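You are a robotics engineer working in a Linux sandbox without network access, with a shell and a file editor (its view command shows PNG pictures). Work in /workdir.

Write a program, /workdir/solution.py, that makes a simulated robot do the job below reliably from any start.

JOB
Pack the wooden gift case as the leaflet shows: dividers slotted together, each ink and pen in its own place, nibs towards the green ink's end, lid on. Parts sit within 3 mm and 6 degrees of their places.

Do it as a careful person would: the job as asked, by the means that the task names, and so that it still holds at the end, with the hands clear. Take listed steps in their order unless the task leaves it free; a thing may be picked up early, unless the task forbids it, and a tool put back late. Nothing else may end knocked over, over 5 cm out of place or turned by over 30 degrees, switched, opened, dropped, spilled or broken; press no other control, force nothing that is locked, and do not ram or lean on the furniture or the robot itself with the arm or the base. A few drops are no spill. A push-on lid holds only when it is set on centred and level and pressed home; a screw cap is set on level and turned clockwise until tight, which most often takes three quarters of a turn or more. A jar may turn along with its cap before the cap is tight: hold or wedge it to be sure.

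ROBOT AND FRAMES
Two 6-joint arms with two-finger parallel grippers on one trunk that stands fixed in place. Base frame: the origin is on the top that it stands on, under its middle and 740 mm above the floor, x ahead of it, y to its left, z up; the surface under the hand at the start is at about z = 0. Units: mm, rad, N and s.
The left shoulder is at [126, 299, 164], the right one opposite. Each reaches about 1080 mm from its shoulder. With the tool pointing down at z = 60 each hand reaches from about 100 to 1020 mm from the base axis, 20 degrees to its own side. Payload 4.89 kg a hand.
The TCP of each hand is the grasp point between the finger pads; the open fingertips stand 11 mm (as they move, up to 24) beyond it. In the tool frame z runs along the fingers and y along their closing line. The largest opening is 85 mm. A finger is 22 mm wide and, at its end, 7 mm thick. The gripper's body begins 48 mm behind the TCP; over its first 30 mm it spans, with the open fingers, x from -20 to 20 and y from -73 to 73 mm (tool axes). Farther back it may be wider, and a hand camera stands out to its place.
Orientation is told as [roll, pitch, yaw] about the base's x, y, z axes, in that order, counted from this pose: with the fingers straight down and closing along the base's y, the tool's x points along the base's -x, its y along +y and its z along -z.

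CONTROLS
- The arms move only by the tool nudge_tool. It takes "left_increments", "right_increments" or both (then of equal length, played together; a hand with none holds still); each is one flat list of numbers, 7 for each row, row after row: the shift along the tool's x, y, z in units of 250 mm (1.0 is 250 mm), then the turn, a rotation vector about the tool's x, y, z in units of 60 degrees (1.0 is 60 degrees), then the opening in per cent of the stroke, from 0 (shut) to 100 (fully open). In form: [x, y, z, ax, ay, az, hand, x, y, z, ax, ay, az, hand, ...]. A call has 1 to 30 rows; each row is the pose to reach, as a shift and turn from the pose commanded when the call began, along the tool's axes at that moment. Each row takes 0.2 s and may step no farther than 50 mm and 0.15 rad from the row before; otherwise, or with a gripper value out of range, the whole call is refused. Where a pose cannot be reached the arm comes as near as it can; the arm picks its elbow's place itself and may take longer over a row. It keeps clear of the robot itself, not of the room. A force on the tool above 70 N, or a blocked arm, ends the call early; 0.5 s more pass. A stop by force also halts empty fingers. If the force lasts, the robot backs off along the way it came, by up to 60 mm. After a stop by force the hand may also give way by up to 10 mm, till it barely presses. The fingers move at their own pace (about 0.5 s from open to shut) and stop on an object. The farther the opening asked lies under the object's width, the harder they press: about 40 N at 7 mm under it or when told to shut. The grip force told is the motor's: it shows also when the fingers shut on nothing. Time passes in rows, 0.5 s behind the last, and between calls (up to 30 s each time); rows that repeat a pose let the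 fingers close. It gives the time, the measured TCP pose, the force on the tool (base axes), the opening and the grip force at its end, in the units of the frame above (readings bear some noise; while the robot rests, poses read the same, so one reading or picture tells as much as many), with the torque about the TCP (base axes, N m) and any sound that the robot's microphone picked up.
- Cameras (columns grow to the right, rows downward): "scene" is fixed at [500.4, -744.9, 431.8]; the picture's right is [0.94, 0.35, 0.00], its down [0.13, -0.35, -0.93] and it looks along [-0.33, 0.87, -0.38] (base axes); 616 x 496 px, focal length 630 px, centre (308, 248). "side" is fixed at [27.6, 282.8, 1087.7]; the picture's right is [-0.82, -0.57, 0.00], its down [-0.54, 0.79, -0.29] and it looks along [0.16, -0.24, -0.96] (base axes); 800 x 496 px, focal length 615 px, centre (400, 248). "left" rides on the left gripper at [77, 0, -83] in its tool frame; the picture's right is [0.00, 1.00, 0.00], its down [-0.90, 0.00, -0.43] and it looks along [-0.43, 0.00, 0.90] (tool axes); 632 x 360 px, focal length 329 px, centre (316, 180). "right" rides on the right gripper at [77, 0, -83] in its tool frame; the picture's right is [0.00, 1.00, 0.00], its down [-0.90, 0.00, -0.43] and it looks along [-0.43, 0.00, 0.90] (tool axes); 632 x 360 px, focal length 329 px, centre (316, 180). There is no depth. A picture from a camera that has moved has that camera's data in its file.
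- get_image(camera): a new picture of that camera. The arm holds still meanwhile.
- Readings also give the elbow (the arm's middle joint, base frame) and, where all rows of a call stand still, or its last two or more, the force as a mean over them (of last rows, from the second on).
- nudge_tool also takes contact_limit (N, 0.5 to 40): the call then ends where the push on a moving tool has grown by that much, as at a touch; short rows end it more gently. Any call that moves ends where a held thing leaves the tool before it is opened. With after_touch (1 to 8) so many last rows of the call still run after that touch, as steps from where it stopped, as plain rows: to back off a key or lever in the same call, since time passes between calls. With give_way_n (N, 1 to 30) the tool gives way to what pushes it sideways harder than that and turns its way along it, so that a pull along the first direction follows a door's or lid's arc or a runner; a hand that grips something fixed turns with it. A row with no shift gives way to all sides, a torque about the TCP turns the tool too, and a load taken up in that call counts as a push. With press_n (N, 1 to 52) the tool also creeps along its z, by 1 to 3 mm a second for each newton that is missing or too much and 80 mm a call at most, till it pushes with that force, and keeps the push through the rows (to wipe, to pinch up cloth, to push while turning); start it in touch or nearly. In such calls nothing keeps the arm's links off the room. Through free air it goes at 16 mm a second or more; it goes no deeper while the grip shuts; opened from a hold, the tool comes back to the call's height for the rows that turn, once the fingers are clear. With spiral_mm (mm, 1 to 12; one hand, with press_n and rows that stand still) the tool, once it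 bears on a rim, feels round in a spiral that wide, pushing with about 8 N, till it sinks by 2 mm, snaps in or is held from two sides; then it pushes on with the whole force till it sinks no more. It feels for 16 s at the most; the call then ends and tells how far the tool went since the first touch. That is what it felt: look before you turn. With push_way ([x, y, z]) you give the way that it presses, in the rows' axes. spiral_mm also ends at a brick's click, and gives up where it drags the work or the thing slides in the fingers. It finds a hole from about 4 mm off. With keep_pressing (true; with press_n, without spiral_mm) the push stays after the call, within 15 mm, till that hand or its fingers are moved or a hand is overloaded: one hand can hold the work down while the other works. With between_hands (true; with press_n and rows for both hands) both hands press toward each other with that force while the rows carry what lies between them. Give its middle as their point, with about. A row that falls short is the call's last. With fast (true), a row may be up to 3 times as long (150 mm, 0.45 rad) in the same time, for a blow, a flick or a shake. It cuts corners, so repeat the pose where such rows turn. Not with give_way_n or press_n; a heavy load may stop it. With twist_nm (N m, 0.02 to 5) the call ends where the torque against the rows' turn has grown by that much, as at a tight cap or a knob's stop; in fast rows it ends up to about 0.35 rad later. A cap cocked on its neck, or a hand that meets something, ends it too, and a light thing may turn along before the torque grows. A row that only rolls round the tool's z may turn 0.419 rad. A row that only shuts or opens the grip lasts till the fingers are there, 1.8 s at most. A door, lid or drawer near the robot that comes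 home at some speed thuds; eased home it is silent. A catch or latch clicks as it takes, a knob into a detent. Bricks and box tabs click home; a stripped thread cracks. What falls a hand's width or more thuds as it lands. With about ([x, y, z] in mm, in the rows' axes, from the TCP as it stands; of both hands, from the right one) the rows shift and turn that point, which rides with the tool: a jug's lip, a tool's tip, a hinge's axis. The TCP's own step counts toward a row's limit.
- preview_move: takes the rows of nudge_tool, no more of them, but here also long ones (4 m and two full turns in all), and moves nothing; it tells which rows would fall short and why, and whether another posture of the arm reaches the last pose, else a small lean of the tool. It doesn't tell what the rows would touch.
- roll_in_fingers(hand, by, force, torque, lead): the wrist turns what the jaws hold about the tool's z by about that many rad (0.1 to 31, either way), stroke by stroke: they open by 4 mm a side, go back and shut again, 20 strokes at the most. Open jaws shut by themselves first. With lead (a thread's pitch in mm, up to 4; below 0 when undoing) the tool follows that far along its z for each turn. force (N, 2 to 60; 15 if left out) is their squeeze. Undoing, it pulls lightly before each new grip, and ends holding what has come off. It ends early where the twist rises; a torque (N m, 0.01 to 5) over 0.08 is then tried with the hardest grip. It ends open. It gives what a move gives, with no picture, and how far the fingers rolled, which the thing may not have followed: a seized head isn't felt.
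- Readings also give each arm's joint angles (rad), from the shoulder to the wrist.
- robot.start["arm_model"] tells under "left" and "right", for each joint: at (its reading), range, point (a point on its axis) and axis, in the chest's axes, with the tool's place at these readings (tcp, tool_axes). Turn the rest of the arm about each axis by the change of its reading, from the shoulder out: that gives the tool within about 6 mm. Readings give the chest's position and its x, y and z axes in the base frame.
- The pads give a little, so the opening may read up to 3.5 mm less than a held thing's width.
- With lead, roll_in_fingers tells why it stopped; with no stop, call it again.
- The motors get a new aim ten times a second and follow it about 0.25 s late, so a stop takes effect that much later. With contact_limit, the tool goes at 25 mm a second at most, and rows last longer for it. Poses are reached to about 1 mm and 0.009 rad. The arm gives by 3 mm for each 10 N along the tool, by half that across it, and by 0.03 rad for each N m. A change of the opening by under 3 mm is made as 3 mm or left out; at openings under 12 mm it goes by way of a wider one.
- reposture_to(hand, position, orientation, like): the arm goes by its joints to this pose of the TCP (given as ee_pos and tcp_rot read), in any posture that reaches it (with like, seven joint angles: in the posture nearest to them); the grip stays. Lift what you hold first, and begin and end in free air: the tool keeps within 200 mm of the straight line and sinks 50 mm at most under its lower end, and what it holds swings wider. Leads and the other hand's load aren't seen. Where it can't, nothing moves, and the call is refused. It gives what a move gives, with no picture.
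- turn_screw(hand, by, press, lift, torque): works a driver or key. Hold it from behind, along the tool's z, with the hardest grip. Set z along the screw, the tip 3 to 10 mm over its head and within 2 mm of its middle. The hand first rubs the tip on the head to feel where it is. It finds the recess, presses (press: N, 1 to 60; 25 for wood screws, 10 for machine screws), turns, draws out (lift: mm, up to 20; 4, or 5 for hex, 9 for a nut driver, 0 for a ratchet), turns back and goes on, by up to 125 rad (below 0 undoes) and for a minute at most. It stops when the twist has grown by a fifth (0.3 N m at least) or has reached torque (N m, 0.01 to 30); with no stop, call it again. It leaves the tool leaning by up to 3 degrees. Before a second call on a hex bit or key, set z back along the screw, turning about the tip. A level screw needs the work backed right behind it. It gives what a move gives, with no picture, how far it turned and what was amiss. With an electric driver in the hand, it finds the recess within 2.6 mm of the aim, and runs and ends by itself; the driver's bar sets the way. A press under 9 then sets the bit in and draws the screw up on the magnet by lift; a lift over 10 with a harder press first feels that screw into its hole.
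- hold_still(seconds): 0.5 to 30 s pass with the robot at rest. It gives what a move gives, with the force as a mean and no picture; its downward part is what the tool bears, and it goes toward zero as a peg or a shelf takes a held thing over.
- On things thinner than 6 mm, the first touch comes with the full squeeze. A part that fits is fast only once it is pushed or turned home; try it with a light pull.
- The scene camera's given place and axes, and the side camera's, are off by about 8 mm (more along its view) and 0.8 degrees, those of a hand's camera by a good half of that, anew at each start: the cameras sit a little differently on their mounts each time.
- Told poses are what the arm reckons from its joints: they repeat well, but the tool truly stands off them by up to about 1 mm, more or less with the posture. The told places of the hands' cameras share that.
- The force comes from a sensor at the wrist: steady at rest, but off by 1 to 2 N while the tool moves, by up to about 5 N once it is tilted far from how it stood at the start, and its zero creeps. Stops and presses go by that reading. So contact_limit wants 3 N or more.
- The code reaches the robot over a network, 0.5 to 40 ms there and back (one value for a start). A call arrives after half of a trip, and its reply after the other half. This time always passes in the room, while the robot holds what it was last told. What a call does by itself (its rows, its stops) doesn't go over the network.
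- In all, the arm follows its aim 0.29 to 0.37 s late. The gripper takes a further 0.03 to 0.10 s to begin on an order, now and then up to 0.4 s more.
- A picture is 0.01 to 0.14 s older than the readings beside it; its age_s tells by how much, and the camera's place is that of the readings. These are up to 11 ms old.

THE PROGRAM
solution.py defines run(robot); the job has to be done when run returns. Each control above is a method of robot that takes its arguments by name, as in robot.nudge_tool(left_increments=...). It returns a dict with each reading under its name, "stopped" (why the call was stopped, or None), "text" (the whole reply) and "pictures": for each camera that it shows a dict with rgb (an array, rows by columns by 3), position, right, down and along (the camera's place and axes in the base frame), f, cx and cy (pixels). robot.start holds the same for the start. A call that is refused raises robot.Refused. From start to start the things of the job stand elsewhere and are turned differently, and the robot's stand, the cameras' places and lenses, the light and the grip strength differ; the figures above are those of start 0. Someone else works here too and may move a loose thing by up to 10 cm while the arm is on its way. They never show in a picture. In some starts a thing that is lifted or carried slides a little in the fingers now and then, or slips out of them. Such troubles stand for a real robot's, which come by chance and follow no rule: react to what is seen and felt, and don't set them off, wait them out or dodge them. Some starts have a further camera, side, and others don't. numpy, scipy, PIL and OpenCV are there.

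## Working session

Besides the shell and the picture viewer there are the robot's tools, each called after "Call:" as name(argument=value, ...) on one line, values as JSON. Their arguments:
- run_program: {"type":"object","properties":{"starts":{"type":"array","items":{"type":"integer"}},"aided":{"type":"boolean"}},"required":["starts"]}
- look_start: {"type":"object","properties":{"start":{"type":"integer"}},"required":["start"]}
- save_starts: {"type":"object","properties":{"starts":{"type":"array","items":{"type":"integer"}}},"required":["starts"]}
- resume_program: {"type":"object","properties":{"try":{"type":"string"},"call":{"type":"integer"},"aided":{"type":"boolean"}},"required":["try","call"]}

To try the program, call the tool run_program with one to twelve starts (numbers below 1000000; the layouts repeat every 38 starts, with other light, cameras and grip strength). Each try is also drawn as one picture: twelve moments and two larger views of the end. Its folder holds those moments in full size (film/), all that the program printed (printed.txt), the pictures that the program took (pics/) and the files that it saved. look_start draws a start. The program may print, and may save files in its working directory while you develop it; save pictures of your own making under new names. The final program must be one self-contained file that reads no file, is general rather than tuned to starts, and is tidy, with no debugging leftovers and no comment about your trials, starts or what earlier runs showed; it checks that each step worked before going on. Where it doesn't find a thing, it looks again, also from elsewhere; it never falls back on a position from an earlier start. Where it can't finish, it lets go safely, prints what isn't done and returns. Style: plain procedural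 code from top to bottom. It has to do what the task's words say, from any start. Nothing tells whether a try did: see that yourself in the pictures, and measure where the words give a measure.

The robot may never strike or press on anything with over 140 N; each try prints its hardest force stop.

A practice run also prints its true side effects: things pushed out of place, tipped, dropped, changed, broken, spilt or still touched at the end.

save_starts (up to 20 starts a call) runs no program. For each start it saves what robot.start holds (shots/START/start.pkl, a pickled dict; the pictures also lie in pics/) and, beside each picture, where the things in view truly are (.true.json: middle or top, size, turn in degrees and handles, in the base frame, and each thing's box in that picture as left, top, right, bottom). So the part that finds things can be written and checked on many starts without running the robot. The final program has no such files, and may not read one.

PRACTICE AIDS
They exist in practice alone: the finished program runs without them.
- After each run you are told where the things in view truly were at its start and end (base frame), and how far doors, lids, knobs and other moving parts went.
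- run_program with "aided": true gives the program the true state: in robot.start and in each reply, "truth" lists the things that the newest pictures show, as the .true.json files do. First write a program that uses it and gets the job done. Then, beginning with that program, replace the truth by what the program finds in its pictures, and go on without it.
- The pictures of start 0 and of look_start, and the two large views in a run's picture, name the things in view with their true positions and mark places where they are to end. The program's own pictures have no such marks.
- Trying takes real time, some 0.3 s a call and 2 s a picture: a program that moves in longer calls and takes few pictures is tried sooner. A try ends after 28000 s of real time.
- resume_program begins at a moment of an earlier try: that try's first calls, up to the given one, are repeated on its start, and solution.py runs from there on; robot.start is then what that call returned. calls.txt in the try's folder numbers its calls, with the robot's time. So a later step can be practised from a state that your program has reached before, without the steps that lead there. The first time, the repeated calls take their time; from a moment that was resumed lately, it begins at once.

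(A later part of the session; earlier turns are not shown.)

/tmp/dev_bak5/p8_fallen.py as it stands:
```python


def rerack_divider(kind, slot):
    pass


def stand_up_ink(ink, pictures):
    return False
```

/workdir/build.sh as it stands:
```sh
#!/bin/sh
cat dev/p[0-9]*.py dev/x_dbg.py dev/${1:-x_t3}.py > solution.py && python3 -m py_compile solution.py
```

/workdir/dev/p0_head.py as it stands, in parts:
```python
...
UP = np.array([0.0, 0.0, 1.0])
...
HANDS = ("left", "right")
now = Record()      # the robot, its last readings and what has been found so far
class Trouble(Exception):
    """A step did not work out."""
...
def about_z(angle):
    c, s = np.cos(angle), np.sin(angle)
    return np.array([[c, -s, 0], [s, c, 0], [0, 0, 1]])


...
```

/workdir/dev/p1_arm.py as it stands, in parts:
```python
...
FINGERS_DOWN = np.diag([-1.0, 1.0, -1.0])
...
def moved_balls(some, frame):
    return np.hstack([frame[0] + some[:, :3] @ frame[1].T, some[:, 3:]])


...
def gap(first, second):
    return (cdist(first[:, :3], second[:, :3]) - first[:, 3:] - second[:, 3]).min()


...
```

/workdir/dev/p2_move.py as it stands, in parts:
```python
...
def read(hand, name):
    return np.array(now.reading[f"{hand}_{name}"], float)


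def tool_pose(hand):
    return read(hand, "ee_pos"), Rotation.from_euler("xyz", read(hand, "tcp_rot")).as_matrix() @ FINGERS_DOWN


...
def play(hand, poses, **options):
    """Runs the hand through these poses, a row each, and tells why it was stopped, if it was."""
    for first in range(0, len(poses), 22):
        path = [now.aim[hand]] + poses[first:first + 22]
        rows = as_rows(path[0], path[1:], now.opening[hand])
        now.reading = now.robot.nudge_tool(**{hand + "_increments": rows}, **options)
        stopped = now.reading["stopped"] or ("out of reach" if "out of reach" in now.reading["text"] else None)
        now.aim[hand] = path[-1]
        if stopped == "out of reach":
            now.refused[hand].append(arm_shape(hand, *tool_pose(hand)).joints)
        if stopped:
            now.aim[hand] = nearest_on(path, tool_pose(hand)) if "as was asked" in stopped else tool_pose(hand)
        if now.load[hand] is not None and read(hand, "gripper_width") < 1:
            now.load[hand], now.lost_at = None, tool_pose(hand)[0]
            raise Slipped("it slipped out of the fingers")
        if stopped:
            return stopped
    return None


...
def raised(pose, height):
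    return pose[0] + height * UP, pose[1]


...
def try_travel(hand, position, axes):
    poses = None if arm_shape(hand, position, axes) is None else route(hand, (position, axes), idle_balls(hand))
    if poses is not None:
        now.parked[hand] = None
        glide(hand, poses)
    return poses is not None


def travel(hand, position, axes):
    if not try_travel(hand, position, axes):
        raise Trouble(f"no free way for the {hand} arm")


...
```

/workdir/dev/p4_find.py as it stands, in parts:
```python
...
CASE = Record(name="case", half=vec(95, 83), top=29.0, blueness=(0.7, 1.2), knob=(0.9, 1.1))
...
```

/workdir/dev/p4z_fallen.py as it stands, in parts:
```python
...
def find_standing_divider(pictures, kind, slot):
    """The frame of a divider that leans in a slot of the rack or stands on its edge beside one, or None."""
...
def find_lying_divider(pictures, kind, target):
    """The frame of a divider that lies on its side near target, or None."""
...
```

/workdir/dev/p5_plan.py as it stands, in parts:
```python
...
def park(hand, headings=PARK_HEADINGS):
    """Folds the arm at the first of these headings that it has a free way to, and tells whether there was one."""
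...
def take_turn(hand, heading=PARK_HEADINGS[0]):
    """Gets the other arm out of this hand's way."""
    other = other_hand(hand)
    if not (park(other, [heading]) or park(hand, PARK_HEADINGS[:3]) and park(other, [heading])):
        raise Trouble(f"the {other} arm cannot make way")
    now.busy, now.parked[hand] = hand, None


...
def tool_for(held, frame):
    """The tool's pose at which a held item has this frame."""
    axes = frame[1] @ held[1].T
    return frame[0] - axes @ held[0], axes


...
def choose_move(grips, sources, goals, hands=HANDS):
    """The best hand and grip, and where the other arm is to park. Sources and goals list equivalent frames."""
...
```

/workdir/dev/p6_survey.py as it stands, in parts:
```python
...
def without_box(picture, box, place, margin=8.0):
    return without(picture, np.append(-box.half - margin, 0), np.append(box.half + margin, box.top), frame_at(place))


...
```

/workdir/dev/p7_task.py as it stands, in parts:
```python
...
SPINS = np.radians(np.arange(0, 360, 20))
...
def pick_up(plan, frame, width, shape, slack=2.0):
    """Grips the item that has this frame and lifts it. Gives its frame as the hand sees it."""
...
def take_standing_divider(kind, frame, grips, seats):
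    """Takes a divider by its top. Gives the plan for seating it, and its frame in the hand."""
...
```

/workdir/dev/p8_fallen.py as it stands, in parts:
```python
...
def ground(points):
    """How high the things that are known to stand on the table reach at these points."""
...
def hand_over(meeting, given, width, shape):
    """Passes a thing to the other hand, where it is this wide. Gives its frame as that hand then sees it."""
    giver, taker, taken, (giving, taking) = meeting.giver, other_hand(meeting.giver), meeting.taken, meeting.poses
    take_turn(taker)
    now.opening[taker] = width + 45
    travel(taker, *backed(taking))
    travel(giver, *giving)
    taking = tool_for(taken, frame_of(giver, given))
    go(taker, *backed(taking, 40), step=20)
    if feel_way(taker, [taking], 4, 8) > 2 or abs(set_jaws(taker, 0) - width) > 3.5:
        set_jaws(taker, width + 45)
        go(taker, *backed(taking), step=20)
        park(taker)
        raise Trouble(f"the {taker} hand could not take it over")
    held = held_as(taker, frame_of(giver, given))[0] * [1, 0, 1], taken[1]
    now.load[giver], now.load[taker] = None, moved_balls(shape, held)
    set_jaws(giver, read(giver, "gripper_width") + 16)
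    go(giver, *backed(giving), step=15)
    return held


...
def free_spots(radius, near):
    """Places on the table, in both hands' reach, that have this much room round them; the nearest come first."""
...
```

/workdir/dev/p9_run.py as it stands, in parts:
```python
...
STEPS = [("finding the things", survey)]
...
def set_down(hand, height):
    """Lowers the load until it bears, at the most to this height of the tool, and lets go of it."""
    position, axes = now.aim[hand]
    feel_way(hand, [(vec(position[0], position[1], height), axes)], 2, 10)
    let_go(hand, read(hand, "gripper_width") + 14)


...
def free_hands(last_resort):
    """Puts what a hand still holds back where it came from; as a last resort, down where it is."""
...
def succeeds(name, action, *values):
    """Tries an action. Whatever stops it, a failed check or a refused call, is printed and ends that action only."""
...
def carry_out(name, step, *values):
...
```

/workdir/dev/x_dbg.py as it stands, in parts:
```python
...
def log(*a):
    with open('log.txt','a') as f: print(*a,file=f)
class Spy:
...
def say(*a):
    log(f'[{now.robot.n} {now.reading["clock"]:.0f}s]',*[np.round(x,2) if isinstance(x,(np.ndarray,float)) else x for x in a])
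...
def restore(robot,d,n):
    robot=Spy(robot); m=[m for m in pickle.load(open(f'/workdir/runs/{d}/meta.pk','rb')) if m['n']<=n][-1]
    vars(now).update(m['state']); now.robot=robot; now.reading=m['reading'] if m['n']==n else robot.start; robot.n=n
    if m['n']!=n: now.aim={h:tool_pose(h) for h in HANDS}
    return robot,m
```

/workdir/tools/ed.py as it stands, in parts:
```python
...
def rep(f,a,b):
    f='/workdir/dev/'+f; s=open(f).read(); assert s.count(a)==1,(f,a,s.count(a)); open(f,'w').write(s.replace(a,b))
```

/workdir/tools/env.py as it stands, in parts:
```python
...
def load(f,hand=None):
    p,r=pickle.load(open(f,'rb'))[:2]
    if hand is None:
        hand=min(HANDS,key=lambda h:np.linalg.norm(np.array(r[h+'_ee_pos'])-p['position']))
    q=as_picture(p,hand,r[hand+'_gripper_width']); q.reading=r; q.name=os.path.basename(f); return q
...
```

```bash
cd /workdir && cat > dev/x_g.py <<'E'
_watch=Spy.watch
def watch(s,r,h):
    if not r.get('truth') or r[h+'_gripper_force']<10: return
    P=np.array(r[h+'_ee_pos']); R=Rotation.from_euler("xyz",r[h+'_tcp_rot']).as_matrix()@FINGERS_DOWN
    c=[k for k in s.last if 'divider' in k['name'] and 'centre' in k]
    if c:
        k=max(c,key=lambda k:k['centre'][2]); log('      held',k['name'],np.round((np.array(k['centre'])-P)@R,1),k['centre'],k['yaw'],k['tilt'],k['foot_top_z'])
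Spy.watch=watch
_take=take_lying
def take_lying(frame,*a):
    say('frame',frame[0],frame[1].T.ravel(),[(k['name'],k['centre'],k['yaw'],k['tilt'],k['foot_top_z']) for k in getattr(now.robot,'last',[]) if 'divider' in k['name']])
    return _take(frame,*a)
def run(robot):
    robot,m=restore(robot,'034_start102',122); robot.n=129; robot.loud=True
    now.reading=robot.start; now.aim={h:tool_pose(h) for h in HANDS}
    now.load=dict.fromkeys(HANDS); now.lost_at=now.aim['left'][0]; now.opening['left']=0
    name,step,*values=STEPS[2]
    for attempt in range(1,4):
        if free_hands(attempt>1) and succeeds(name,step,*values,True): break
    say('END')
E
./build.sh x_g
```

```text
(no output)
```

Call:
resume_program(try="033_start102", call=129, aided=true)

```text
start 102: the program ran to its end; ended at 396 s after 120 calls; force stops 0; side effects: none; picture: runs/035_start102/film.png
truly, at the start (base frame, mm): wooden gift case middle [231.0, 125.0, 18.0], turned -172.0 degrees; long divider middle [365.0, 350.0, 19.0], turned -90.0 degrees; long divider middle [405.0, 350.0, 19.0], turned -90.0 degrees; notched divider middle [245.0, 350.0, 19.0], turned -90.0 degrees; notched divider middle [285.0, 350.0, 19.0], turned -90.0 degrees; notched divider middle [325.0, 350.0, 19.0], turned -90.0 degrees; small red ink bottle middle [267.0, -90.0, 26.0], turned 33.0 degrees; small orange ink bottle middle [391.0, 4.0, 26.0], turned -78.0 degrees; small yellow ink bottle middle [419.0, 139.0, 26.0], turned 137.0 degrees; small green ink bottle middle [300.0, -229.0, 26.0], turned -82.0 degrees; small teal ink bottle middle [92.0, -248.0, 26.0], turned -7.0 degrees; small blue ink bottle middle [156.0, -174.0, 26.0], turned 99.0 degrees; small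 purple ink bottle middle [198.0, -258.0, 26.0], turned 143.0 degrees; small pink ink bottle middle [192.0, -99.0, 26.0], turned -170.0 degrees; blue gift pen middle [468.0, 403.0, 23.0], turned -21.0 degrees; red gift pen middle [512.0, 390.0, 23.0], turned -90.0 degrees
truly, at the end (base frame, mm): wooden gift case middle [226.0, 126.0, 18.0], turned -171.0 degrees; long divider middle [231.0, 94.0, 20.0], turned 9.0 degrees; long divider middle [221.0, 157.0, 20.0], turned -171.0 degrees; notched divider middle [234.0, 351.0, 14.0], turned -90.0 degrees; notched divider middle [285.0, 350.0, 19.0], turned -90.0 degrees; notched divider middle [322.0, 350.0, 19.0], turned -90.0 degrees; small red ink bottle middle [267.0, -90.0, 26.0], turned 33.0 degrees; small orange ink bottle middle [391.0, 4.0, 26.0], turned -78.0 degrees; small yellow ink bottle middle [419.0, 139.0, 26.0], turned 137.0 degrees; small green ink bottle middle [300.0, -229.0, 26.0], turned -82.0 degrees; small teal ink bottle middle [92.0, -248.0, 26.0], turned -7.0 degrees; small blue ink bottle middle [156.0, -174.0, 26.0], turned 99.0 degrees; small purple ink bottle middle [198.0, -258.0, 26.0], turned 143.0 degrees; small pink ink bottle middle [192.0, -99.0, 26.0], turned -170.0 degrees; blue gift pen middle [468.0, 403.0, 23.0], turned -21.0 degrees; red gift pen middle [512.0, 390.0, 23.0], turned -90.0 degrees
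long divider 2: the right hand could not take it over
long divider 2: the right hand could not take it over
```

```bash
cd /workdir && cut -c1-330 runs/035_start102/log.txt | head -120
```

```text
PREVIEW 130 every row is in reach
  #131 l p[364.2 357.8 185.1] F[ 0.6 -0.1 -2.3] M[-0.09  0.1  -0.03] w84.6 g0.1  
  #134 l p[400.3 330.6 183.3] F[-0.1  0.4 -0.5] M[-0.04 -0.02  0.02] w84.6 g0.1  
  #137 l p[330.1 328.6 183.1] F[ 1.3 -0.8 -0.8] M[0.12 0.22 0.  ] w84.6 g0.0  
  #138 l p[328.2 330.6 182.8] F[ 1.3 -0.3 -0.1] M[0.06 0.19 0.04] w84.6 g0.1  
[139 168s] truth []
[139 168s] lying 0.88
[139 168s] lies [-17.95  52.33  35.2 ] -80.43 [ 0.01 -0.    1.  ]
[139 168s] frame [272.07 332.8   35.2 ] [ 0.99  0.17  0.01 -0.17  0.99 -0.   -0.01 -0.    1.  ] [('long divider', [273.0, 332.0, 35.0], 10.0, 90, [33.0, 37.0]), ('long divider', [223.0, 157.0, 20.0], -171.0, 0, [5.0, 34.0]), ('notched divider', [245.0, 350.0, 19.0], -90.0, 0, [4.0, 33.0]), ('notched divider', [285.0, 350.0, 19.0
[139 168s] take left 0.36 1.66 1.88 0.0 0.0
  #141 l p[347.5 344.9 129.3] F[ 0.3 -0.2  0.1] M[0.07 0.04 0.05] w41.0 g0.1  
  #142 l p[346.8 345.3  71.1] F[0.5 0.2 0.2] M[-0.01  0.07  0.03] w41.0 g0.0  
  #143 l p[347.4 345.3  51.9] F[ 1.  -0.1  0. ] M[0.03 0.14 0.02] w41.0 g0.0  
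      held long divider [76.7 -0.6 15.9] [272.0, 332.0, 36.0] 10.0 90 [33.0, 38.0]
  #144 l p[347.5 345.3  51.9] F[ 0.9  0.6 -0.2] M[-0.08  0.12  0.03] w28.9 g40.0  
      held long divider [76.3 -0.5 16.7] [272.0, 332.0, 113.0] 10.0 90 [111.0, 116.0]
  #145 l p[347.2 345.2 129.7] F[ 0.5  0.2 -0.5] M[0.   0.06 0.02] w28.9 g39.5  
      held long divider [46.9 -0.1 64.6] [236.0, 502.0, 255.0] 68.0 88 [185.0, 324.0]
  #147 l p[253.1 545.5 319.7] F[ 0.4 -0.3  0.7] M[0.08 0.05 0.02] w29.2 g39.9  
  #149 r p[ 431.4 -174.   334.6] F[ 0.  -1.1  0.6] M[0.13 0.03 0.02] w49.1 g0.0  
  #150 r p[339.    5.7 337.7] F[ 1.   0.3 -0.1] M[-0.05  0.12  0.  ] w49.1 g0.1  
      held long divider [47.4  0.  65.4] [351.0, 83.0, 205.0] 95.0 43 [146.0, 264.0]
  #152 l p[351.5 149.3 251.1] F[ 1.5 -0.3 -4.9] M[-0.25  0.54 -0.1 ] w29.2 g40.1  
  #153 r p[378.3  43.9 281. ] F[ 0.5  0.3 -0.1] M[-0.05  0.06 -0.04] w49.1 g0.1  
  #154 r p[398.3  63.9 253. ] F[ 0.6 -0.1  0.2] M[-0.04  0.09  0.  ] w49.1 g0.1  
      held long divider [-46.8  48.5  19. ] [351.0, 83.0, 205.0] 95.0 43 [146.0, 264.0]
  #155 r p[398.3  63.9 253. ] F[ 0.7 -0.3  0.1] M[-0.02  0.09  0.02] w0.0 g31.2  
  #156 r p[398.2  64.  253. ] F[0.5 0.2 0.6] M[-0.08  0.1  -0.02] w49.1 g0.1  
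  #157 r p[336.5   5.  338.3] F[ 0.6  0.3 -0.5] M[-0.02  0.05 -0.04] w49.1 g0.0  
  #159 r p[ 284.2 -515.5  323.5] F[ 0.4  0.2 -0.1] M[-0.03  0.1  -0.03] w49.1 g0.1  
  #160 r p[ 252.6 -545.8  320.2] F[0.3 0.3 0.1] M[-0.06  0.07 -0.01] w49.1 g0.0  
[160 217s] TROUBLE long divider 2 the right hand could not take it over
      held long divider [57.3  0.  53.4] [291.0, 336.0, 76.0] 10.0 88 [22.0, 129.0]
  #162 l p[347.4 345.4 129.6] F[ 1.  -0.6  0.1] M[0.07 0.23 0.02] w29.2 g40.0  
      held long divider [65.3  0.4 35. ] [282.0, 335.0, 48.0] 9.0 90 [22.0, 74.0]
  #163 l p[346.5 345.5  82.9] F[1.6 0.1 2.8] M[-0.01  0.42  0.  ] w29.2 g39.8  
      held long divider [66.4  0.1  6.1] [282.0, 335.0, 42.0] 10.0 90 [25.0, 59.0]
  #164 l p[347.5 346.1  48. ] F[-0.2 -0.7  9.6] M[0.1  0.36 0.05] w28.9 g39.8  
  #165 l p[347.3 346.   47.9] F[ 0.8 -0.2  0.7] M[0.02 0.12 0.03] w42.9 g0.1  
  #166 l p[347.1 345.9 122.9] F[ 1.  -0.1  0.3] M[0.03 0.14 0.02] w42.9 g0.0  
  #168 l p[296.9 336.8 185.4] F[ 1.7  0.2 -0.8] M[0.   0.3  0.03] w85.0 g0.0  
  #171 l p[275.9 296.5 182.4] F[ 0.9 -0.5  0.3] M[0.08 0.12 0.02] w85.0 g0.1  
  #174 l p[262.2 365.4 183.4] F[ 0.8 -0.2  0.1] M[0.02 0.1  0.03] w85.0 g0.0  
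  #175 l p[263.1 368.  183.2] F[ 0.9 -0.1  0.7] M[0.03 0.12 0.01] w85.0 g0.0  
[176 244s] truth [([-15.0, 43.0, 35.0], -80, 90)]
[176 244s] lying 0.85
[176 244s] lies [-13.86  44.17  35.51] -79.8 [-0.    0.01  1.  ]
[176 244s] frame [280.23 336.88  35.51] [ 0.98  0.18 -0.   -0.18  0.98  0.    0.    0.    1.  ] [('long divider', [281.0, 336.0, 35.0], 10.0, 90, [33.0, 37.0]), ('long divider', [223.0, 157.0, 20.0], -171.0, 0, [5.0, 34.0]), ('notched divider', [248.0, 350.0, 19.0], -90.0, 14, [4.0, 33.0]), ('notched divider', [285.0, 350.0, 19.
[176 244s] take left 0.36 1.66 1.88 0.0 0.0
  #178 l p[355.5 350.8 129.6] F[ 0.5 -0.5 -0.5] M[0.05 0.09 0.03] w41.0 g0.1  
  #179 l p[355.6 350.9  71.5] F[ 1.2  0.1 -0.1] M[-0.02  0.18  0.03] w41.0 g0.1  
  #180 l p[355.9 351.   51.3] F[ 0.9 -0.4 -0.2] M[0.05 0.15 0.01] w41.0 g0.0  
      held long divider [76.1 -0.3 16.7] [281.0, 337.0, 35.0] 11.0 90 [33.0, 38.0]
  #181 l p[355.9 351.   51.3] F[1.3 0.  0. ] M[0.01 0.2  0.01] w28.9 g39.8  
      held long divider [76.8 -0.2 16.7] [280.0, 337.0, 113.0] 11.0 90 [111.0, 116.0]
  #182 l p[355.6 351.  129.3] F[ 1.   0.3 -0.3] M[-0.04  0.16  0.  ] w28.9 g39.9  
      held long divider [46.6  0.1 63.8] [236.0, 502.0, 256.0] 69.0 88 [186.0, 325.0]
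  #184 l p[252.4 544.9 320.3] F[ 1.5  1.5 -0.2] M[0.23 0.04 0.02] w29.2 g40.1  
  #186 r p[ 430.7 -173.8  335. ] F[-0.4 -1.1  0.8] M[0.1 0.  0. ] w49.1 g0.0  
  #187 r p[339.2   5.8 337.9] F[ 0.8 -0.3  0.2] M[-0.01  0.12  0.01] w49.1 g0.0  
      held long divider [46.9  0.6 64.1] [351.0, 83.0, 208.0] 95.0 43 [149.0, 266.0]
  #189 l p[351.4 148.8 252.5] F[ 2.3  0.8 -4.4] M[-0.34  0.61 -0.05] w29.2 g39.9  
  #190 r p[379.3  43.8 283.3] F[ 0.3 -0.3  0.4] M[-0.03  0.11  0.01] w49.1 g0.1  
  #191 r p[399.   63.1 255.3] F[ 0.7  0.3 -0.9] M[-0.02  0.05 -0.01] w49.1 g0.1  
      held long divider [-47.2  47.2  19.6] [352.0, 83.0, 208.0] 95.0 43 [149.0, 266.0]
  #192 r p[399.   63.  255.3] F[ 0.5  0.4 -0.8] M[-0.04  0.03 -0.04] w0.0 g32.2  
  #193 r p[399.   63.  255.3] F[ 0.9  0.2 -0.6] M[-0.02  0.08  0.01] w48.8 g0.1  
  #194 r p[338.    5.  340.4] F[ 0.7  0.4 -0.5] M[-0.02  0.06 -0.03] w48.8 g0.0  
  #196 r p[ 283.9 -516.   323.8] F[ 0.4  0.5 -0.5] M[-0.06  0.08  0.  ] w48.8 g0.1  
  #197 r p[ 252.7 -545.6  320. ] F[ 0.6  0.9 -0.4] M[-0.15  0.13 -0.03] w48.8 g0.1  
[197 295s] TROUBLE long divider 2 the right hand could not take it over
      held long divider [55.5 -2.1 52.6] [312.0, 337.0, 85.0] 14.0 89 [31.0, 140.0]
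  #199 l p[364.5 350.6 139. ] F[26.5  0.3 17.8] M[-0.58 -0.15  0.64] w29.6 g39.9  
      held long divider [33.2 -0.4 22.3] [320.0, 346.0, 55.0] 11.0 87 [31.0, 79.0]
  #200 l p[352.9 352.   77. ] F[22.1  0.1  7.5] M[-0.09  0.03  0.41] w29.2 g39.8  
      held long divider [33.8 -0.6  9.8] [312.0, 345.0, 36.0] 10.0 89 [21.0, 52.0]
  #201 l p[345.6 351.1  44.7] F[ 1.  -0.2 -0.1] M[0.04 0.16 0.04] w28.9 g39.7 stopped in row 18 (left hand): the force on the tool changed by as much as was asked; the  
  #202 l p[345.8 351.1  45.8] F[ 0.7 -0.8  0.4] M[0.12 0.12 0.02] w43.7 g0.1  
  #203 l p[348.2 350.4 123.4] F[ 0.8  0.1 -0.1] M[-0.01  0.13  0.02] w43.7 g0.1  
  #205 l p[304.3 340.9 185.8] F[ 2.1  0.9 -1.6] M[-0.12  0.41  0.04] w85.0 g0.0  
  #208 l p[283.6 300.7 183.9] F[0.6 0.3 0.1] M[-0.01  0.12  0.02] w85.0 g0.0  
  #211 l p[270.  369.8 183.4] F[1.4 0.  0.2] M[0.03 0.2  0.03] w85.0 g0.0  
  #212 l p[271.2 371.5 183.2] F[ 0.6 -0.5 -0.2] M[0.08 0.08 0.03] w85.0 g0.1  
[213 321s] truth [([-6.0, 12.0, 35.0], -82, 90)]
[213 321s] lying 0.84
[213 321s] lies [-4.31 12.84 35.28] -82.04 [-0.   -0.01  1.  ]
[213 321s] frame [311.57 346.43  35.28] [ 0.99  0.14 -0.   -0.14  0.99 -0.    0.    0.    1.  ] [('long divider', [312.0, 345.0, 35.0], 8.0, 90, [33.0, 37.0]), ('long divider', [223.0, 157.0, 20.0], -171.0, 0, [5.0, 34.0]), ('notched divider', [234.0, 351.0, 14.0], -90.0, 90, [12.0, 16.0]), ('notched divider', [285.0, 350.0, 19.
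[213 321s] take left 0.36 1.66 1.88 0.0 0.0
  #215 l p[387.5 356.6 128.9] F[ 0.5  0.5 -0.8] M[-0.06  0.09  0.03] w40.6 g0.0  
  #216 l p[386.9 356.7  71.4] F[1.3 0.7 0.1] M[-0.08  0.2   0.04] w40.6 g0.0  
  #217 l p[387.  356.9  51.5] F[1.2 0.  0.7] M[0.   0.16 0.03] w40.6 g0.0  
      held long divider [75.7 -0.3 16.9] [312.0, 346.0, 35.0] 8.0 90 [33.0, 38.0]
  #218 l p[387.  356.8  51.5] F[ 1.3 -0.2  0.7] M[0.03 0.18 0.04] w29.2 g39.8  
      held long divider [75.5 -0.6 17. ] [312.0, 346.0, 113.0] 8.0 90 [111.0, 116.0]
  #219 l p[386.8 357.  129.6] F[ 0.8  0.  -0.3] M[0.02 0.12 0.02] w29.2 g39.9  
      held long divider [75.9 -0.5 16.8] [225.0, 474.0, 304.0] 69.0 90 [302.0, 306.0]
  #221 l p[252.5 544.8 320.6] F[ 1.7  0.6 -0.9] M[-0.06  0.27  0.04] w29.2 g40.1  
  #223 r p[ 431.4 -174.   334.4] F[-0.3 -1.4  0.9] M[0.13 0.05 0.03] w48.8 g0.1  
  #224 r p[339.2   5.5 338.2] F[ 1.1 -0.2 -0.2] M[-0.01  0.14  0.04] w48.8 g0.0  
      held long divider [76.9 -0.7 16.6] [397.0, 87.0, 238.0] 134.0 45 [226.0, 250.0]
  #226 l p[351.5 150.  250.2] F[ 2.1  1.  -3.8] M[-0.33  0.54 -0.05] w28.9 g39.6  
  #227 r p[378.5  45.6 279.7] F[1.2 0.  0.2] M[-0.06  0.16  0.01] w48.8 g0.1  
  #228 r p[398.4  65.2 252.5] F[ 0.6  0.3 -0.3] M[-0.05  0.04 -0.04] w48.8 g0.0  
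      held long divider [-16.6   0.   19.9] [397.0, 87.0, 238.0] 134.0 45 [225.0, 250.0]
  #229 r p[398.5  65.3 252.1] F[0.2 0.7 0.7] M[-0.01  0.17 -0.05] w3.9 g36.2  
  #230 l p[351.8 150.  250. ] F[ 2.   0.9 -3.5] M[-0.31  0.53 -0.06] w44.5 g0.1  
  #231 l p[413.  208.6 335.3] F[ 2.7  0.9 -4.7] M[-0.4   0.65 -0.1 ] w44.5 g0.1  
  #233 l p[289.1 392.2 320.8] F[0.8 0.5 0.5] M[-0.06  0.12  0.04] w44.5 g0.0  
      held long divider [-17.4   0.1  20.3] [236.0, 95.0, 97.0] 8.0 0 [82.0, 112.0]
  #235 r p[218.7  92.4 117.2] F[-0.1  0.3 -0.1] M[-0.07  0.01  0.  ] w3.9 g36.6  
[236 374s] case [-2.72  0.15] 4.42 0.92 0.57
      held long divider [-16.6  -0.6  20.1] [240.0, 50.0, 79.0] 8.0 0 [64.0, 94.0]
  #238 r p[223.4  48.2  99. ] F[ 0.8  0.6 -0.5] M[-0.11  0.15 -0.02] w3.9 g35.5  
      held long divider [-16.7   0.3  19.9] [240.0, 51.0, 50.0] 8.0 0 [35.0, 64.0]
  #239 r p[223.5  48.4  69.9] F[0.3 0.1 0.8] M[-0.01  0.04  0.03] w3.9 g36.4 stopped in row 15 (right hand): the force on the tool changed by as much as was asked; the 
      held long divider [-16.9  -0.7  20.7] [240.0, 50.0, 69.0] 8.0 0 [55.0, 84.0]
  #240 r p[223.2  48.3  89.7] F[ 0.5  0.  -0.8] M[-0.03  0.12 -0.02] w3.9 g36.3  
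[240 380s] touch 0.86
      held long divider [-16.6  -0.   20.2] [233.0, 94.0, 68.0] 9.0 0 [53.0, 82.0]
  #242 r p[216.6  91.5  88.2] F[ 0.9  0.  -0.4] M[-0.01  0.15 -0.01] w3.9 g36.4  
```

```bash
cd /workdir && python3 - <<'E'
s=open('dev/x_g.py').read()
s=s[:s.index('def run')]+'''_fit=fingers_fit
def run(robot):
    robot,m=restore(robot,'035_start102',243); robot.n=253; robot.loud=True
    now.reading=robot.start; now.aim={h:tool_pose(h) for h in HANDS}
    now.load=dict.fromkeys(HANDS); now.lost_at=None; now.opening['left']=44; now.opening['right']=16; now.parked=dict.fromkeys(HANDS)
    name,step,*values=STEPS[3]
    for attempt in range(0,3):
        if free_hands(attempt>1) and succeeds(name,step,*values,attempt>0): break
    say('END',now.racked,now.slots,now.rack)
'''
open('dev/x_g.py','w').write(s)
E
./build.sh x_g; sed -n 251,256p runs/033_start102/calls.txt; grep -n "racked" dev/p[0-9]*.py
```

```text
251 400.6 s nudge_tool
252 400.6 s preview_move
253 405.1 s nudge_tool
254 405.1 s preview_move
255 407.0 s nudge_tool
256 407.0 s get_image
dev/p6_survey.py:163:    now.slots, now.racked = sort_rack(picture), set(SLOTS)
dev/p7_task.py:103:def racked_divider(kind, slot):
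dev/p7_task.py:126:    now.racked.discard(slot)
dev/p7_task.py:130:    plan, held = taken or take_standing_divider(kind, racked_divider(kind, slot), grips, seats)
dev/p8_fallen.py:13:    blocks += [(now.rack, (0, slot), (92, 3), RACKED_TOP) for slot in now.racked]
dev/p8_fallen.py:182:    for other in now.racked:
```

Call:
resume_program(try="033_start102", call=253, aided=true)

```text
start 102: the program ran to its end; ended at 485 s after 43 calls; force stops 0; side effects: none; picture: runs/036_start102/film.png
truly, at the start (base frame, mm): wooden gift case middle [231.0, 125.0, 18.0], turned -172.0 degrees; long divider middle [365.0, 350.0, 19.0], turned -90.0 degrees; long divider middle [405.0, 350.0, 19.0], turned -90.0 degrees; notched divider middle [245.0, 350.0, 19.0], turned -90.0 degrees; notched divider middle [285.0, 350.0, 19.0], turned -90.0 degrees; notched divider middle [325.0, 350.0, 19.0], turned -90.0 degrees; small red ink bottle middle [267.0, -90.0, 26.0], turned 33.0 degrees; small orange ink bottle middle [391.0, 4.0, 26.0], turned -78.0 degrees; small yellow ink bottle middle [419.0, 139.0, 26.0], turned 137.0 degrees; small green ink bottle middle [300.0, -229.0, 26.0], turned -82.0 degrees; small teal ink bottle middle [92.0, -248.0, 26.0], turned -7.0 degrees; small blue ink bottle middle [156.0, -174.0, 26.0], turned 99.0 degrees; small purple ink bottle middle [198.0, -258.0, 26.0], turned 143.0 degrees; small pink ink bottle middle [192.0, -99.0, 26.0], turned -170.0 degrees; blue gift pen middle [468.0, 403.0, 23.0], turned -21.0 degrees; red gift pen middle [512.0, 390.0, 23.0], turned -90.0 degrees
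truly, at the end (base frame, mm): wooden gift case middle [227.0, 126.0, 18.0], turned -172.0 degrees; long divider middle [232.0, 94.0, 20.0], turned 9.0 degrees; long divider middle [222.0, 157.0, 20.0], turned -172.0 degrees; notched divider middle [228.0, 384.0, 14.0], turned -91.0 degrees; notched divider middle [282.0, 350.0, 19.0], turned -90.0 degrees; notched divider middle [322.0, 351.0, 19.0], turned -90.0 degrees; small red ink bottle middle [267.0, -90.0, 26.0], turned 33.0 degrees; small orange ink bottle middle [391.0, 4.0, 26.0], turned -78.0 degrees; small yellow ink bottle middle [419.0, 139.0, 26.0], turned 137.0 degrees; small green ink bottle middle [300.0, -229.0, 26.0], turned -82.0 degrees; small teal ink bottle middle [92.0, -248.0, 26.0], turned -7.0 degrees; small blue ink bottle middle [156.0, -174.0, 26.0], turned 99.0 degrees; small purple ink bottle middle [198.0, -258.0, 26.0], turned 143.0 degrees; small pink ink bottle middle [192.0, -99.0, 26.0], turned -170.0 degrees; blue gift pen middle [468.0, 403.0, 23.0], turned -21.0 degrees; red gift pen middle [512.0, 390.0, 23.0], turned -90.0 degrees
notched divider 1: it does not stand in its slot of the rack
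notched divider 1: it had to be pushed clear of its neighbours
notched divider 1: it had to be pushed clear of its neighbours
```

```bash
cd /workdir; grep -v "^  #" runs/036_start102/log.txt | cut -c1-600; sed -n 1,30p dev/p8_fallen.py; grep -n "^RACK\|^REST\|^SLOTS\|RACKED_TOP =\|RACKED_TOP,.*=" dev/p*.py
```

```text
PREVIEW 254 every row is in reach
[258 408s] ends 0.09 -0.48
[258 408s] end None
[258 408s] TROUBLE notched divider 1 it does not stand in its slot of the rack
[268 420s] truth [([-1.0, 43.0, 19.0], 0, 15), ([0.0, 3.0, 19.0], 0, 15)]
[268 420s] lying 0.69
[268 420s] lies [ 1.41 99.25 14.21] -0.57 [0.   0.11 0.99]
[268 420s] frame [225.5  352.21  14.21] [ 0.01  1.    0.   -1.    0.01  0.   -0.   -0.    1.  ] [('long divider', [232.0, 94.0, 20.0], 9.0, 0, [5.0, 34.0]), ('long divider', [222.0, 157.0, 20.0], -172.0, 0, [5.0, 34.0]), ('notched divider', [227.0, 351.0, 14.0], -90.0, 90, [12.0, 16.0]), ('notched divider', [282.0, 350.0, 19.0], -90.0, 15, [4.0, 33.0]), ('notched divider', [322.0, 351.0, 19.0], -90.0, 15, [4.0, 33.0])]
[268 420s] push 48 True
      held long divider [-178.7    9.8   22.6] [232.0, 94.0, 20.0] 9.0 0 [5.0, 34.0]
      held long divider [-155.5    9.6  -25.3] [232.0, 94.0, 20.0] 9.0 0 [5.0, 34.0]
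      held long divider [-143.     9.5  -48.6] [232.0, 94.0, 20.0] 9.0 0 [5.0, 34.0]
[272 435s] behind -1.29 [ 1.9 -0.3  2.9]
      held long divider [-143.6    9.6  -48. ] [232.0, 94.0, 20.0] 9.0 0 [5.0, 34.0]
      held long divider [-191.9    9.   -70.3] [232.0, 94.0, 20.0] 9.0 0 [5.0, 34.0]
      held long divider [-191.9    9.   -70.3] [232.0, 94.0, 20.0] 9.0 0 [5.0, 34.0]
      held long divider [-226.1    9.3   -1.6] [232.0, 94.0, 20.0] 9.0 0 [5.0, 34.0]
[276 443s] TROUBLE notched divider 1 it had to be pushed clear of its neighbours
[287 456s] truth [([29.0, 97.0, 14.0], -1, 90), ([-1.0, 43.0, 19.0], 0, 15)]
[287 456s] lying 0.8
[287 456s] lies [30.58 98.48 14.78] -1.06 [0.01 0.   1.  ]
[287 456s] frame [226.29 381.38  14.78] [ 0.02  1.    0.01 -1.    0.02  0.   -0.   -0.01  1.  ] [('long divider', [232.0, 94.0, 20.0], 9.0, 0, [5.0, 34.0]), ('long divider', [222.0, 157.0, 20.0], -172.0, 0, [5.0, 34.0]), ('notched divider', [228.0, 380.0, 14.0], -91.0, 90, [12.0, 16.0]), ('notched divider', [282.0, 350.0, 19.0], -90.0, 15, [4.0, 33.0]), ('notched divider', [322.0, 351.0, 19.0], -90.0, 15, [4.0, 33.0])]
[287 456s] push 20 True
      held long divider [ -45.  -138.5  115.7] [232.0, 94.0, 20.0] 9.0 0 [5.0, 34.0]
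      held long divider [-204.1   11.6    8.8] [232.0, 94.0, 20.0] 9.0 0 [5.0, 34.0]
      held long divider [-180.8   11.8  -38.6] [232.0, 94.0, 20.0] 9.0 0 [5.0, 34.0]
      held long divider [-169.5   11.3  -61.6] [232.0, 94.0, 20.0] 9.0 0 [5.0, 34.0]
[292 478s] behind -1.06 [2.  0.1 2.8]
      held long divider [-170.1   11.3  -60.5] [232.0, 94.0, 20.0] 9.0 0 [5.0, 34.0]
      held long divider [-193.5   11.2  -72.3] [232.0, 94.0, 20.0] 9.0 0 [5.0, 34.0]
      held long divider [-193.4   11.1  -72.4] [232.0, 94.0, 20.0] 9.0 0 [5.0, 34.0]
      held long divider [-227.4   11.3   -2.5] [232.0, 94.0, 20.0] 9.0 0 [5.0, 34.0]
[296 485s] TROUBLE notched divider 1 it had to be pushed clear of its neighbours
[296 485s] END {40, 80} {'long': [-80, -40], 'notched': [0, 40, 80]} [324.75 350.76   1.57]


# ---------------------------------------------------------------- taking up what has fallen over
# One hand pinches the lying thing from above and passes it to the other, which takes it as it is to stand.

MEETINGS = [(vec(x, y, 250), spin) for spin in (0, 0.4, -0.4, 0.8, -0.8) for x in (330, 270, 390) for y in (0, 80, -80)]


def ground(points):
    """How high the things that are known to stand on the table reach at these points."""
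    blocks = [(now.case, (0, 0), CASE.half, LINER_TOP), (now.lid, (0, 0), LID.half, LID.top),
              (now.rack, (0, 0), RACK.half, RACK.top), (now.rest, (0, 0), REST.half, REST.top)]
    blocks += [(now.rack, (0, slot), (92, 3), RACKED_TOP) for slot in now.racked]
    blocks += [(now.rest, (48 * side, 0), (5, 50), 28) for side in (-1, 1)]
    blocks += [(now.rest, (0, 22 * side), (110, 6), 28) for side in (-1, 1)]
    blocks += [(vec(0, 0, 0), place[:2], BOTTLE_RADIUS, CAP_TOP) for place in now.inks.values()]
    blocks += [(vec(0, 0, 0), place[:2], 70, 200) for place in (*ARM_BASE.values(), POLE[0])]
    return np.max([top * np.all(np.abs(to_local(place, points)[:, :2] - middle) < half, axis=1)
                   for place, middle, half, top in blocks], axis=0)


def fingers_fit(frame, size, along):
    """Whether the fingers have room on both sides of a lying thing; size is half its length, width and height."""
    spots = np.array([[along + x, side * (size[1] + out), 6 * (out > 14) - size[2] / 2]
                      for x in (-12, -4, 4, 12) for side in (-1, 1) for out in (2, 6, 10, 14, 17, 21)])
    spots = frame[0] + spots @ frame[1].T
    return np.all(ground(spots) < spots[:, 2] + 3)


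def heading_of(frame):
dev/p4_find.py:9:RACK = Record(name="divider rack", half=vec(110, 100), top=12.0, blueness=(0.2, 0.68), knob=(0, 9))
dev/p4_find.py:10:REST = Record(name="pen rest", half=vec(70, 50), top=6.0, blueness=(0.2, 0.68), knob=(0, 9))
dev/p6_survey.py:4:RACKED_TOP, SLOTS = 33.0, (-80, -40, 0, 40, 80)
```

```bash
cd /workdir && sed -n 104,205p dev/p8_fallen.py; cat tools/ed.py; cat tools/env.py | head -30
```

```text
    take_turn(taker)
    now.opening[taker] = width + 45
    travel(taker, *backed(taking))
    travel(giver, *giving)
    taking = tool_for(taken, frame_of(giver, given))
    go(taker, *backed(taking, 40), step=20)
    if feel_way(taker, [taking], 4, 8) > 2 or abs(set_jaws(taker, 0) - width) > 3.5:
        set_jaws(taker, width + 45)
        go(taker, *backed(taking), step=20)
        park(taker)
        raise Trouble(f"the {taker} hand could not take it over")
    held = held_as(taker, frame_of(giver, given))[0] * [1, 0, 1], taken[1]
    now.load[giver], now.load[taker] = None, moved_balls(shape, held)
    set_jaws(giver, read(giver, "gripper_width") + 16)
    go(giver, *backed(giving), step=15)
    return held


def within(outer, inner):
    """A frame that is given within another one, as seen from where that one is given."""
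    return outer[0] + outer[1] @ inner[0], outer[1] @ inner[1]


def take_lying(frame, size, holds, grips, goals, width, shape):
    """Takes up a lying thing so that it can go to one of the goals. Gives the plan for that and its frame in the hand.
    Each hold is a place along it to pinch, and the frame that it has for standing, seen from its lying frame."""
    free = [(along, standing) for along, standing in holds if fingers_fit(frame, size, along)]
    if not free:
        push_clear(frame, size, [along for along, _ in holds])
        raise Trouble("it had to be pushed clear of its neighbours")
    options = []
    for giver in HANDS:
        second = choose_move(grips, goals, goals, [other_hand(giver)])
        for (along, standing), yaw in product(free, (0, np.pi)):
            pinches = [(15 * abs(lean), grip(along, 0, -7 - size[2] / 2, lean, yaw)) for lean in LEANS]
            first = choose_move(pinches, [frame], [frame], [giver])
            if first.cost + second.cost < np.inf:
                meeting = choose_meeting(giver, within(first.held, standing), second.held)
                options.append((first, meeting, second, standing))
    options = [(sum(plan.cost for plan in option[:3]), *option) for option in options if option[1].cost < np.inf]
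    if not options:
        raise Trouble("it lies where the hands cannot take it up")
    _, first, meeting, second, standing = min(options, key=lambda option: option[0])
    say("take", first.hand, first.cost, meeting.cost, second.cost, tool_angles(first.held[1].T)[1], tool_angles(second.held[1].T)[1])
    take_turn(first.hand, first.heading)
    hover(first.hand, tool_for(first.held, frame), 2 * size[1] + 12)
    given = within(pick_up(first, frame, 2 * size[1], moved_balls(shape, standing), slack=7), standing)
    held = hand_over(meeting, given, width, shape)
    now.taken_from = tool_for(held, goals[second.goal])
    take_turn(second.hand, second.heading)
    return second, held


def three_views(target, hands=HANDS):
    hand = best_viewer(target, 280, hands)
    now.opening[hand], yaw = 85, tool_angles(now.aim[hand][1])[0]
    pictures = [look_at(hand, target, 280, slant, yaw + turn + ROUND_ABOUT)
                for turn, slant in ((0, 0.05), (1.5, 0.4), (-1.5, 0.4))]
    if pictures.count(None) > 1:
        raise Trouble("the place where it fell cannot be looked at")
    return [picture for picture in pictures if picture is not None]


def free_spots(radius, near):
    """Places on the table, in both hands' reach, that have this much room round them; the nearest come first."""
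    disc = np.vstack([share * radius * CIRCLE for share in (0.3, 0.65, 1)])
    spots = [vec(x, y, 0) for x in range(200, 500, 20) for y in range(-400, 200, 20)]
    spots = [spot for spot in spots
             if not ground(spot + disc).any() and gap(np.append(spot, radius)[None], now.tall_things) > 0]
    if not spots:
        raise Trouble("there is no free spot to put it")
    return sorted(spots, key=lambda spot: np.hypot(*(spot - near)[:2]))


def take_fallen_divider(kind, slot, grips, seats):
    """Looks from three sides for a divider that has fallen, and takes it up; None if none is seen."""
    target = (frame_at(now.rack, 0, slot)[0] if now.lost_at is None else now.lost_at) * [1, 1, 0] + RACK.top * UP
    pictures, half = three_views(target), DIVIDERS[kind].half
    for other in now.racked:
        pictures = [without(picture, vec(-92, -3, RACK.top), vec(92, 3, RACKED_TOP + 1), frame_at(now.rack, 0, other))
                    for picture in pictures]
    say("truth", [(to_local(now.rack, np.array(k["centre"])).round().tolist(), round(wrap(k["yaw"] - np.degrees(now.rack[2]), 180)), k["tilt"]) for k in now.robot.last if kind in k["name"] and np.hypot(*(np.array(k["centre"]) - target)[:2]) < 60])
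    frame = find_lying_divider(pictures, kind, target)
    if frame is None:
        frame = find_standing_divider([without_box(picture, CASE, now.case, 2) for picture in pictures], kind, slot)
        return frame and take_standing_divider(kind, frame, grips, seats)
    roll = np.arcsin(frame[1][2, 1])
    say("lies", to_local(now.rack, frame[0]), np.degrees(heading_of(frame) - now.rack[2]), frame[1][2])
    now.lost_at, frame = frame[0], (frame[0], frame[1] @ turned([-roll * (abs(roll) < 0.2), 0, 0]))
    holds = [(end * (half - 13), (vec(0, DIVIDER_HEIGHT / 2, 0), np.array([[end, 0, 0], [0, 0, 1], [0, -end, 0]])))
             for end in (-1, 1)]
    plan, held = take_lying(frame, vec(half, DIVIDER_HEIGHT / 2, 2), holds, grips, seats, 4, divider_balls(kind))
    homes = [tool_for(held, frame_at(now.rack, 0, slot, RACKED_TOP, turn)) for turn in (0, np.pi)]
    now.taken_from, now.lost_at = max(homes, key=lambda pose: clearance(plan.hand, *pose)), None
    return plan, held


def stand_up_ink(ink, pictures):
    """Looks for this bottle lying on the table and stands it on a free spot. Tells whether it was found."""
    sightings = [find_lying_bottle(picture, ink, below(picture), 300) for picture in pictures]
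    for mark, frame in sorted(sightings, key=lambda found: -found[0])[:2]:
        picture = look_at(best_viewer(frame[0], 220), frame[0], 220, 0) if mark > 0.2 else None
def sub(f,a,b,new):
    f='/workdir/dev/'+f; s=open(f).read(); i=s.index(a); j=s.index(b,i) if b else len(s); open(f,'w').write(s[:i]+new+s[j:])
def rep(f,a,b):
    f='/workdir/dev/'+f; s=open(f).read(); assert s.count(a)==1,(f,a,s.count(a)); open(f,'w').write(s.replace(a,b))
import sys,pickle,glob,json,os
sys.path.insert(0,'/workdir/tools')
for f in sorted(glob.glob('/workdir/dev/p[0-9]*.py')): exec(compile(open(f).read(),f,'exec'))
now.refused={h:[] for h in HANDS}; now.mount_fault={}; now.tall_things=NOTHING; now.load=dict.fromkeys(HANDS); now.low_things=58; now.bounds=vec(900,1100)
from mont import mont
def load(f,hand=None):
    p,r=pickle.load(open(f,'rb'))[:2]
    if hand is None:
        hand=min(HANDS,key=lambda h:np.linalg.norm(np.array(r[h+'_ee_pos'])-p['position']))
    q=as_picture(p,hand,r[hand+'_gripper_width']); q.reading=r; q.name=os.path.basename(f); return q
def pview(p,o,u,v,ur,vr,s,grid=10,gain=1.0):
    U,V=np.meshgrid(np.arange(ur[0],ur[1],1/s),np.arange(vr[1],vr[0],-1/s))
    X=np.array(o,float)+U[...,None]*np.array(u,float)+V[...,None]*np.array(v,float)
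    q=project(p,X).astype(np.float32)
    im=np.clip(cv2.remap(p.rgb[:,:,::-1].copy(),q[...,0],q[...,1],cv2.INTER_CUBIC),0,255)
    im=(255*(im/255.)**(1/gain)).astype(np.uint8)
    if grid:
        ov=im.copy(); T=[]
        for a in np.arange(np.ceil(ur[0]/grid)*grid,ur[1],grid):
            x=int(round((a-ur[0])*s)); cv2.line(ov,(x,0),(x,im.shape[0]),(0,255,0),1); T.append((f'{a:g}',(x+2,10)))
        for a in np.arange(np.ceil(vr[0]/grid)*grid,vr[1],grid):
            y=int(round((vr[1]-a)*s)); cv2.line(ov,(0,y),(im.shape[1],y),(0,255,0),1); T.append((f'{a:g}',(2,y-2)))
        im=cv2.addWeighted(im,.75,ov,.25,0)
        for t,o in T: cv2.putText(im,t,o,0,.35,(0,255,255),1)
    return im
def u8(p): return np.ascontiguousarray(np.clip(p.rgb[:,:,::-1],0,255).astype(np.uint8))
def draw(im,p,pts,col,fault=None,s=1):
    for q in project(p,np.asarray(pts),fault): cv2.circle(im,(int(round((q[0]+.5)*s-.5)),int(round((q[1]+.5)*s-.5))),1,col,-1)
    return im
def run_pics(d):
```

```bash
cd /workdir && python3 - <<'E'
import sys; sys.path.insert(0,'tools')
from ed import *
rep('p8_fallen.py','''        park(taker)
        raise Trouble(f"the {taker} hand could not take it over")
''','''        park(taker)
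        return None
''')
rep('p8_fallen.py','''Gives its frame as that hand then sees it."""
    giver, taker''','''Gives its frame in that hand; None if it missed."""
    giver, taker''')
rep('p8_fallen.py','''def within(outer, inner):''','''def lay_down(hand, held, size, near):
    """Lays a pinched thing on a free strip of the table. It may have swung down, so it is lowered from high up."""
    strip = np.mgrid[-1:1:20j, -1:1:7j, 0:0:1j].reshape(3, -1).T * (size + 28)
    places = []
    for spot, spin in product(free_spots(size[1] + 28, near), SPINS[::2]):
        points = spot + strip @ about_z(spin).T
        if not ground(points).any() and gap(np.pad(points, ((0, 0), (0, 1))), now.tall_things) > 0:
            places.append((spot + size[2] * UP, about_z(spin)))
    plan = choose_move([(0, held)], places[:40], places[:40], [hand]) if places else Record(cost=np.inf)
    if plan.cost == np.inf:
        raise Trouble("there is no free strip to lay it on")
    pose = tool_for(held, places[plan.goal])
    take_turn(hand, plan.heading)
    travel(hand, *raised(pose, 2 * size[0] + 20))
    now.aim[hand] = now.aim[hand][0], pose[1]
    set_down(hand, pose[0][2])
    now.lost_at = places[plan.goal][0]


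def within(outer, inner):''')
rep('p8_fallen.py','''    now.aim[hand] = now.aim[hand][0], pose[1]
''','')
rep('p8_fallen.py','''    given = within(pick_up(first, frame, 2 * size[1], moved_balls(shape, standing), slack=7), standing)
    held = hand_over(meeting, given, width, shape)
''','''    pinched = pick_up(first, frame, 2 * size[1], moved_balls(shape, standing), slack=7)
    try_travel(first.hand, *raised(now.aim[first.hand], 1.4 * size[0]))      # its far end may swing down
    held = hand_over(meeting, within(pinched, standing), width, shape)
    if held is None:
        lay_down(first.hand, pinched, size, frame[0])
        raise Trouble("the other hand could not take it over")
''')
rep('p8_fallen.py','''    frame = find_lying_divider(pictures, kind, target)
    if frame is None:
        frame = find_standing_divider([without_box(picture, CASE, now.case, 2) for picture in pictures], kind, slot)
        return frame and take_standing_divider(kind, frame, grips, seats)
''','''    upright = find_standing_divider([without_box(picture, CASE, now.case, 2) for picture in pictures], kind, slot)
    frame = None if upright and now.lost_at is None else find_lying_divider(pictures, kind, target)
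    if frame is None:
        return upright and take_standing_divider(kind, upright, grips, seats)
''')
rep('p2_move.py','''        if now.load[hand] is not None and read(hand, "gripper_width") < 1:''','''        if stopped and "left the tool" in stopped:
            now.reading = now.robot.hold_still(seconds=0.6)     # the fingers have yet to close on nothing
        if now.load[hand] is not None and read(hand, "gripper_width") < 1:''')
s=open('dev/x_g.py').read()
s=s[:s.index('def run')]+'''def run(robot):
    robot,m=restore(robot,'034_start102',122); robot.n=129; robot.loud=True
    now.reading=robot.start; now.aim={h:tool_pose(h) for h in HANDS}
    now.load=dict.fromkeys(HANDS); now.lost_at=now.aim['left'][0]; now.opening['left']=0
    name,step,*values=STEPS[2]
    for attempt in range(1,8):
        if free_hands(attempt>1) and succeeds(name,step,*values,True): break
    for step in STEPS[3:6]: say('DONE' if carry_out(*step) else 'FAILED',step[0])
    say('END')
'''
open('dev/x_g.py','w').write(s)
E
grep -n "def gap" -A6 dev/p1_arm.py; ./build.sh x_g
```

```text
71:def gap(first, second):
72-    return (cdist(first[:, :3], second[:, :3]) - first[:, 3:] - second[:, 3]).min()
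73-
74-
75-def all_balls(shape):
76-    return np.vstack([shape.foot, shape.upper, shape.elbow, shape.forearm, shape.wrist, shape.gripper])
77-
```

Call:
resume_program(try="033_start102", call=129, aided=true)

```text
start 102: the program ran to its end; ended at 410 s after 159 calls; force stops 0; side effects: none; picture: runs/037_start102/film.png
truly, at the start (base frame, mm): wooden gift case middle [231.0, 125.0, 18.0], turned -172.0 degrees; long divider middle [365.0, 350.0, 19.0], turned -90.0 degrees; long divider middle [405.0, 350.0, 19.0], turned -90.0 degrees; notched divider middle [245.0, 350.0, 19.0], turned -90.0 degrees; notched divider middle [285.0, 350.0, 19.0], turned -90.0 degrees; notched divider middle [325.0, 350.0, 19.0], turned -90.0 degrees; small red ink bottle middle [267.0, -90.0, 26.0], turned 33.0 degrees; small orange ink bottle middle [391.0, 4.0, 26.0], turned -78.0 degrees; small yellow ink bottle middle [419.0, 139.0, 26.0], turned 137.0 degrees; small green ink bottle middle [300.0, -229.0, 26.0], turned -82.0 degrees; small teal ink bottle middle [92.0, -248.0, 26.0], turned -7.0 degrees; small blue ink bottle middle [156.0, -174.0, 26.0], turned 99.0 degrees; small purple ink bottle middle [198.0, -258.0, 26.0], turned 143.0 degrees; small pink ink bottle middle [192.0, -99.0, 26.0], turned -170.0 degrees; blue gift pen middle [468.0, 403.0, 23.0], turned -21.0 degrees; red gift pen middle [512.0, 390.0, 23.0], turned -90.0 degrees
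truly, at the end (base frame, mm): wooden gift case middle [225.0, 129.0, 18.0], turned -171.0 degrees; long divider middle [230.0, 98.0, 20.0], turned 9.0 degrees; long divider middle [220.0, 161.0, 20.0], turned -171.0 degrees; notched divider middle [182.0, 123.0, 20.0], turned -81.0 degrees; notched divider middle [269.0, 136.0, 20.0], turned 99.0 degrees; notched divider middle [225.0, 130.0, 20.0], turned 99.0 degrees; small red ink bottle middle [267.0, -90.0, 26.0], turned 33.0 degrees; small orange ink bottle middle [391.0, 4.0, 26.0], turned -78.0 degrees; small yellow ink bottle middle [419.0, 139.0, 26.0], turned 137.0 degrees; small green ink bottle middle [300.0, -229.0, 26.0], turned -82.0 degrees; small teal ink bottle middle [92.0, -248.0, 26.0], turned -7.0 degrees; small blue ink bottle middle [156.0, -174.0, 26.0], turned 99.0 degrees; small purple ink bottle middle [198.0, -258.0, 26.0], turned 143.0 degrees; small pink ink bottle middle [192.0, -99.0, 26.0], turned -170.0 degrees; blue gift pen middle [468.0, 403.0, 23.0], turned -21.0 degrees; red gift pen middle [512.0, 390.0, 23.0], turned -90.0 degrees
notched divider 1: it does not stand in its slot of the rack
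```

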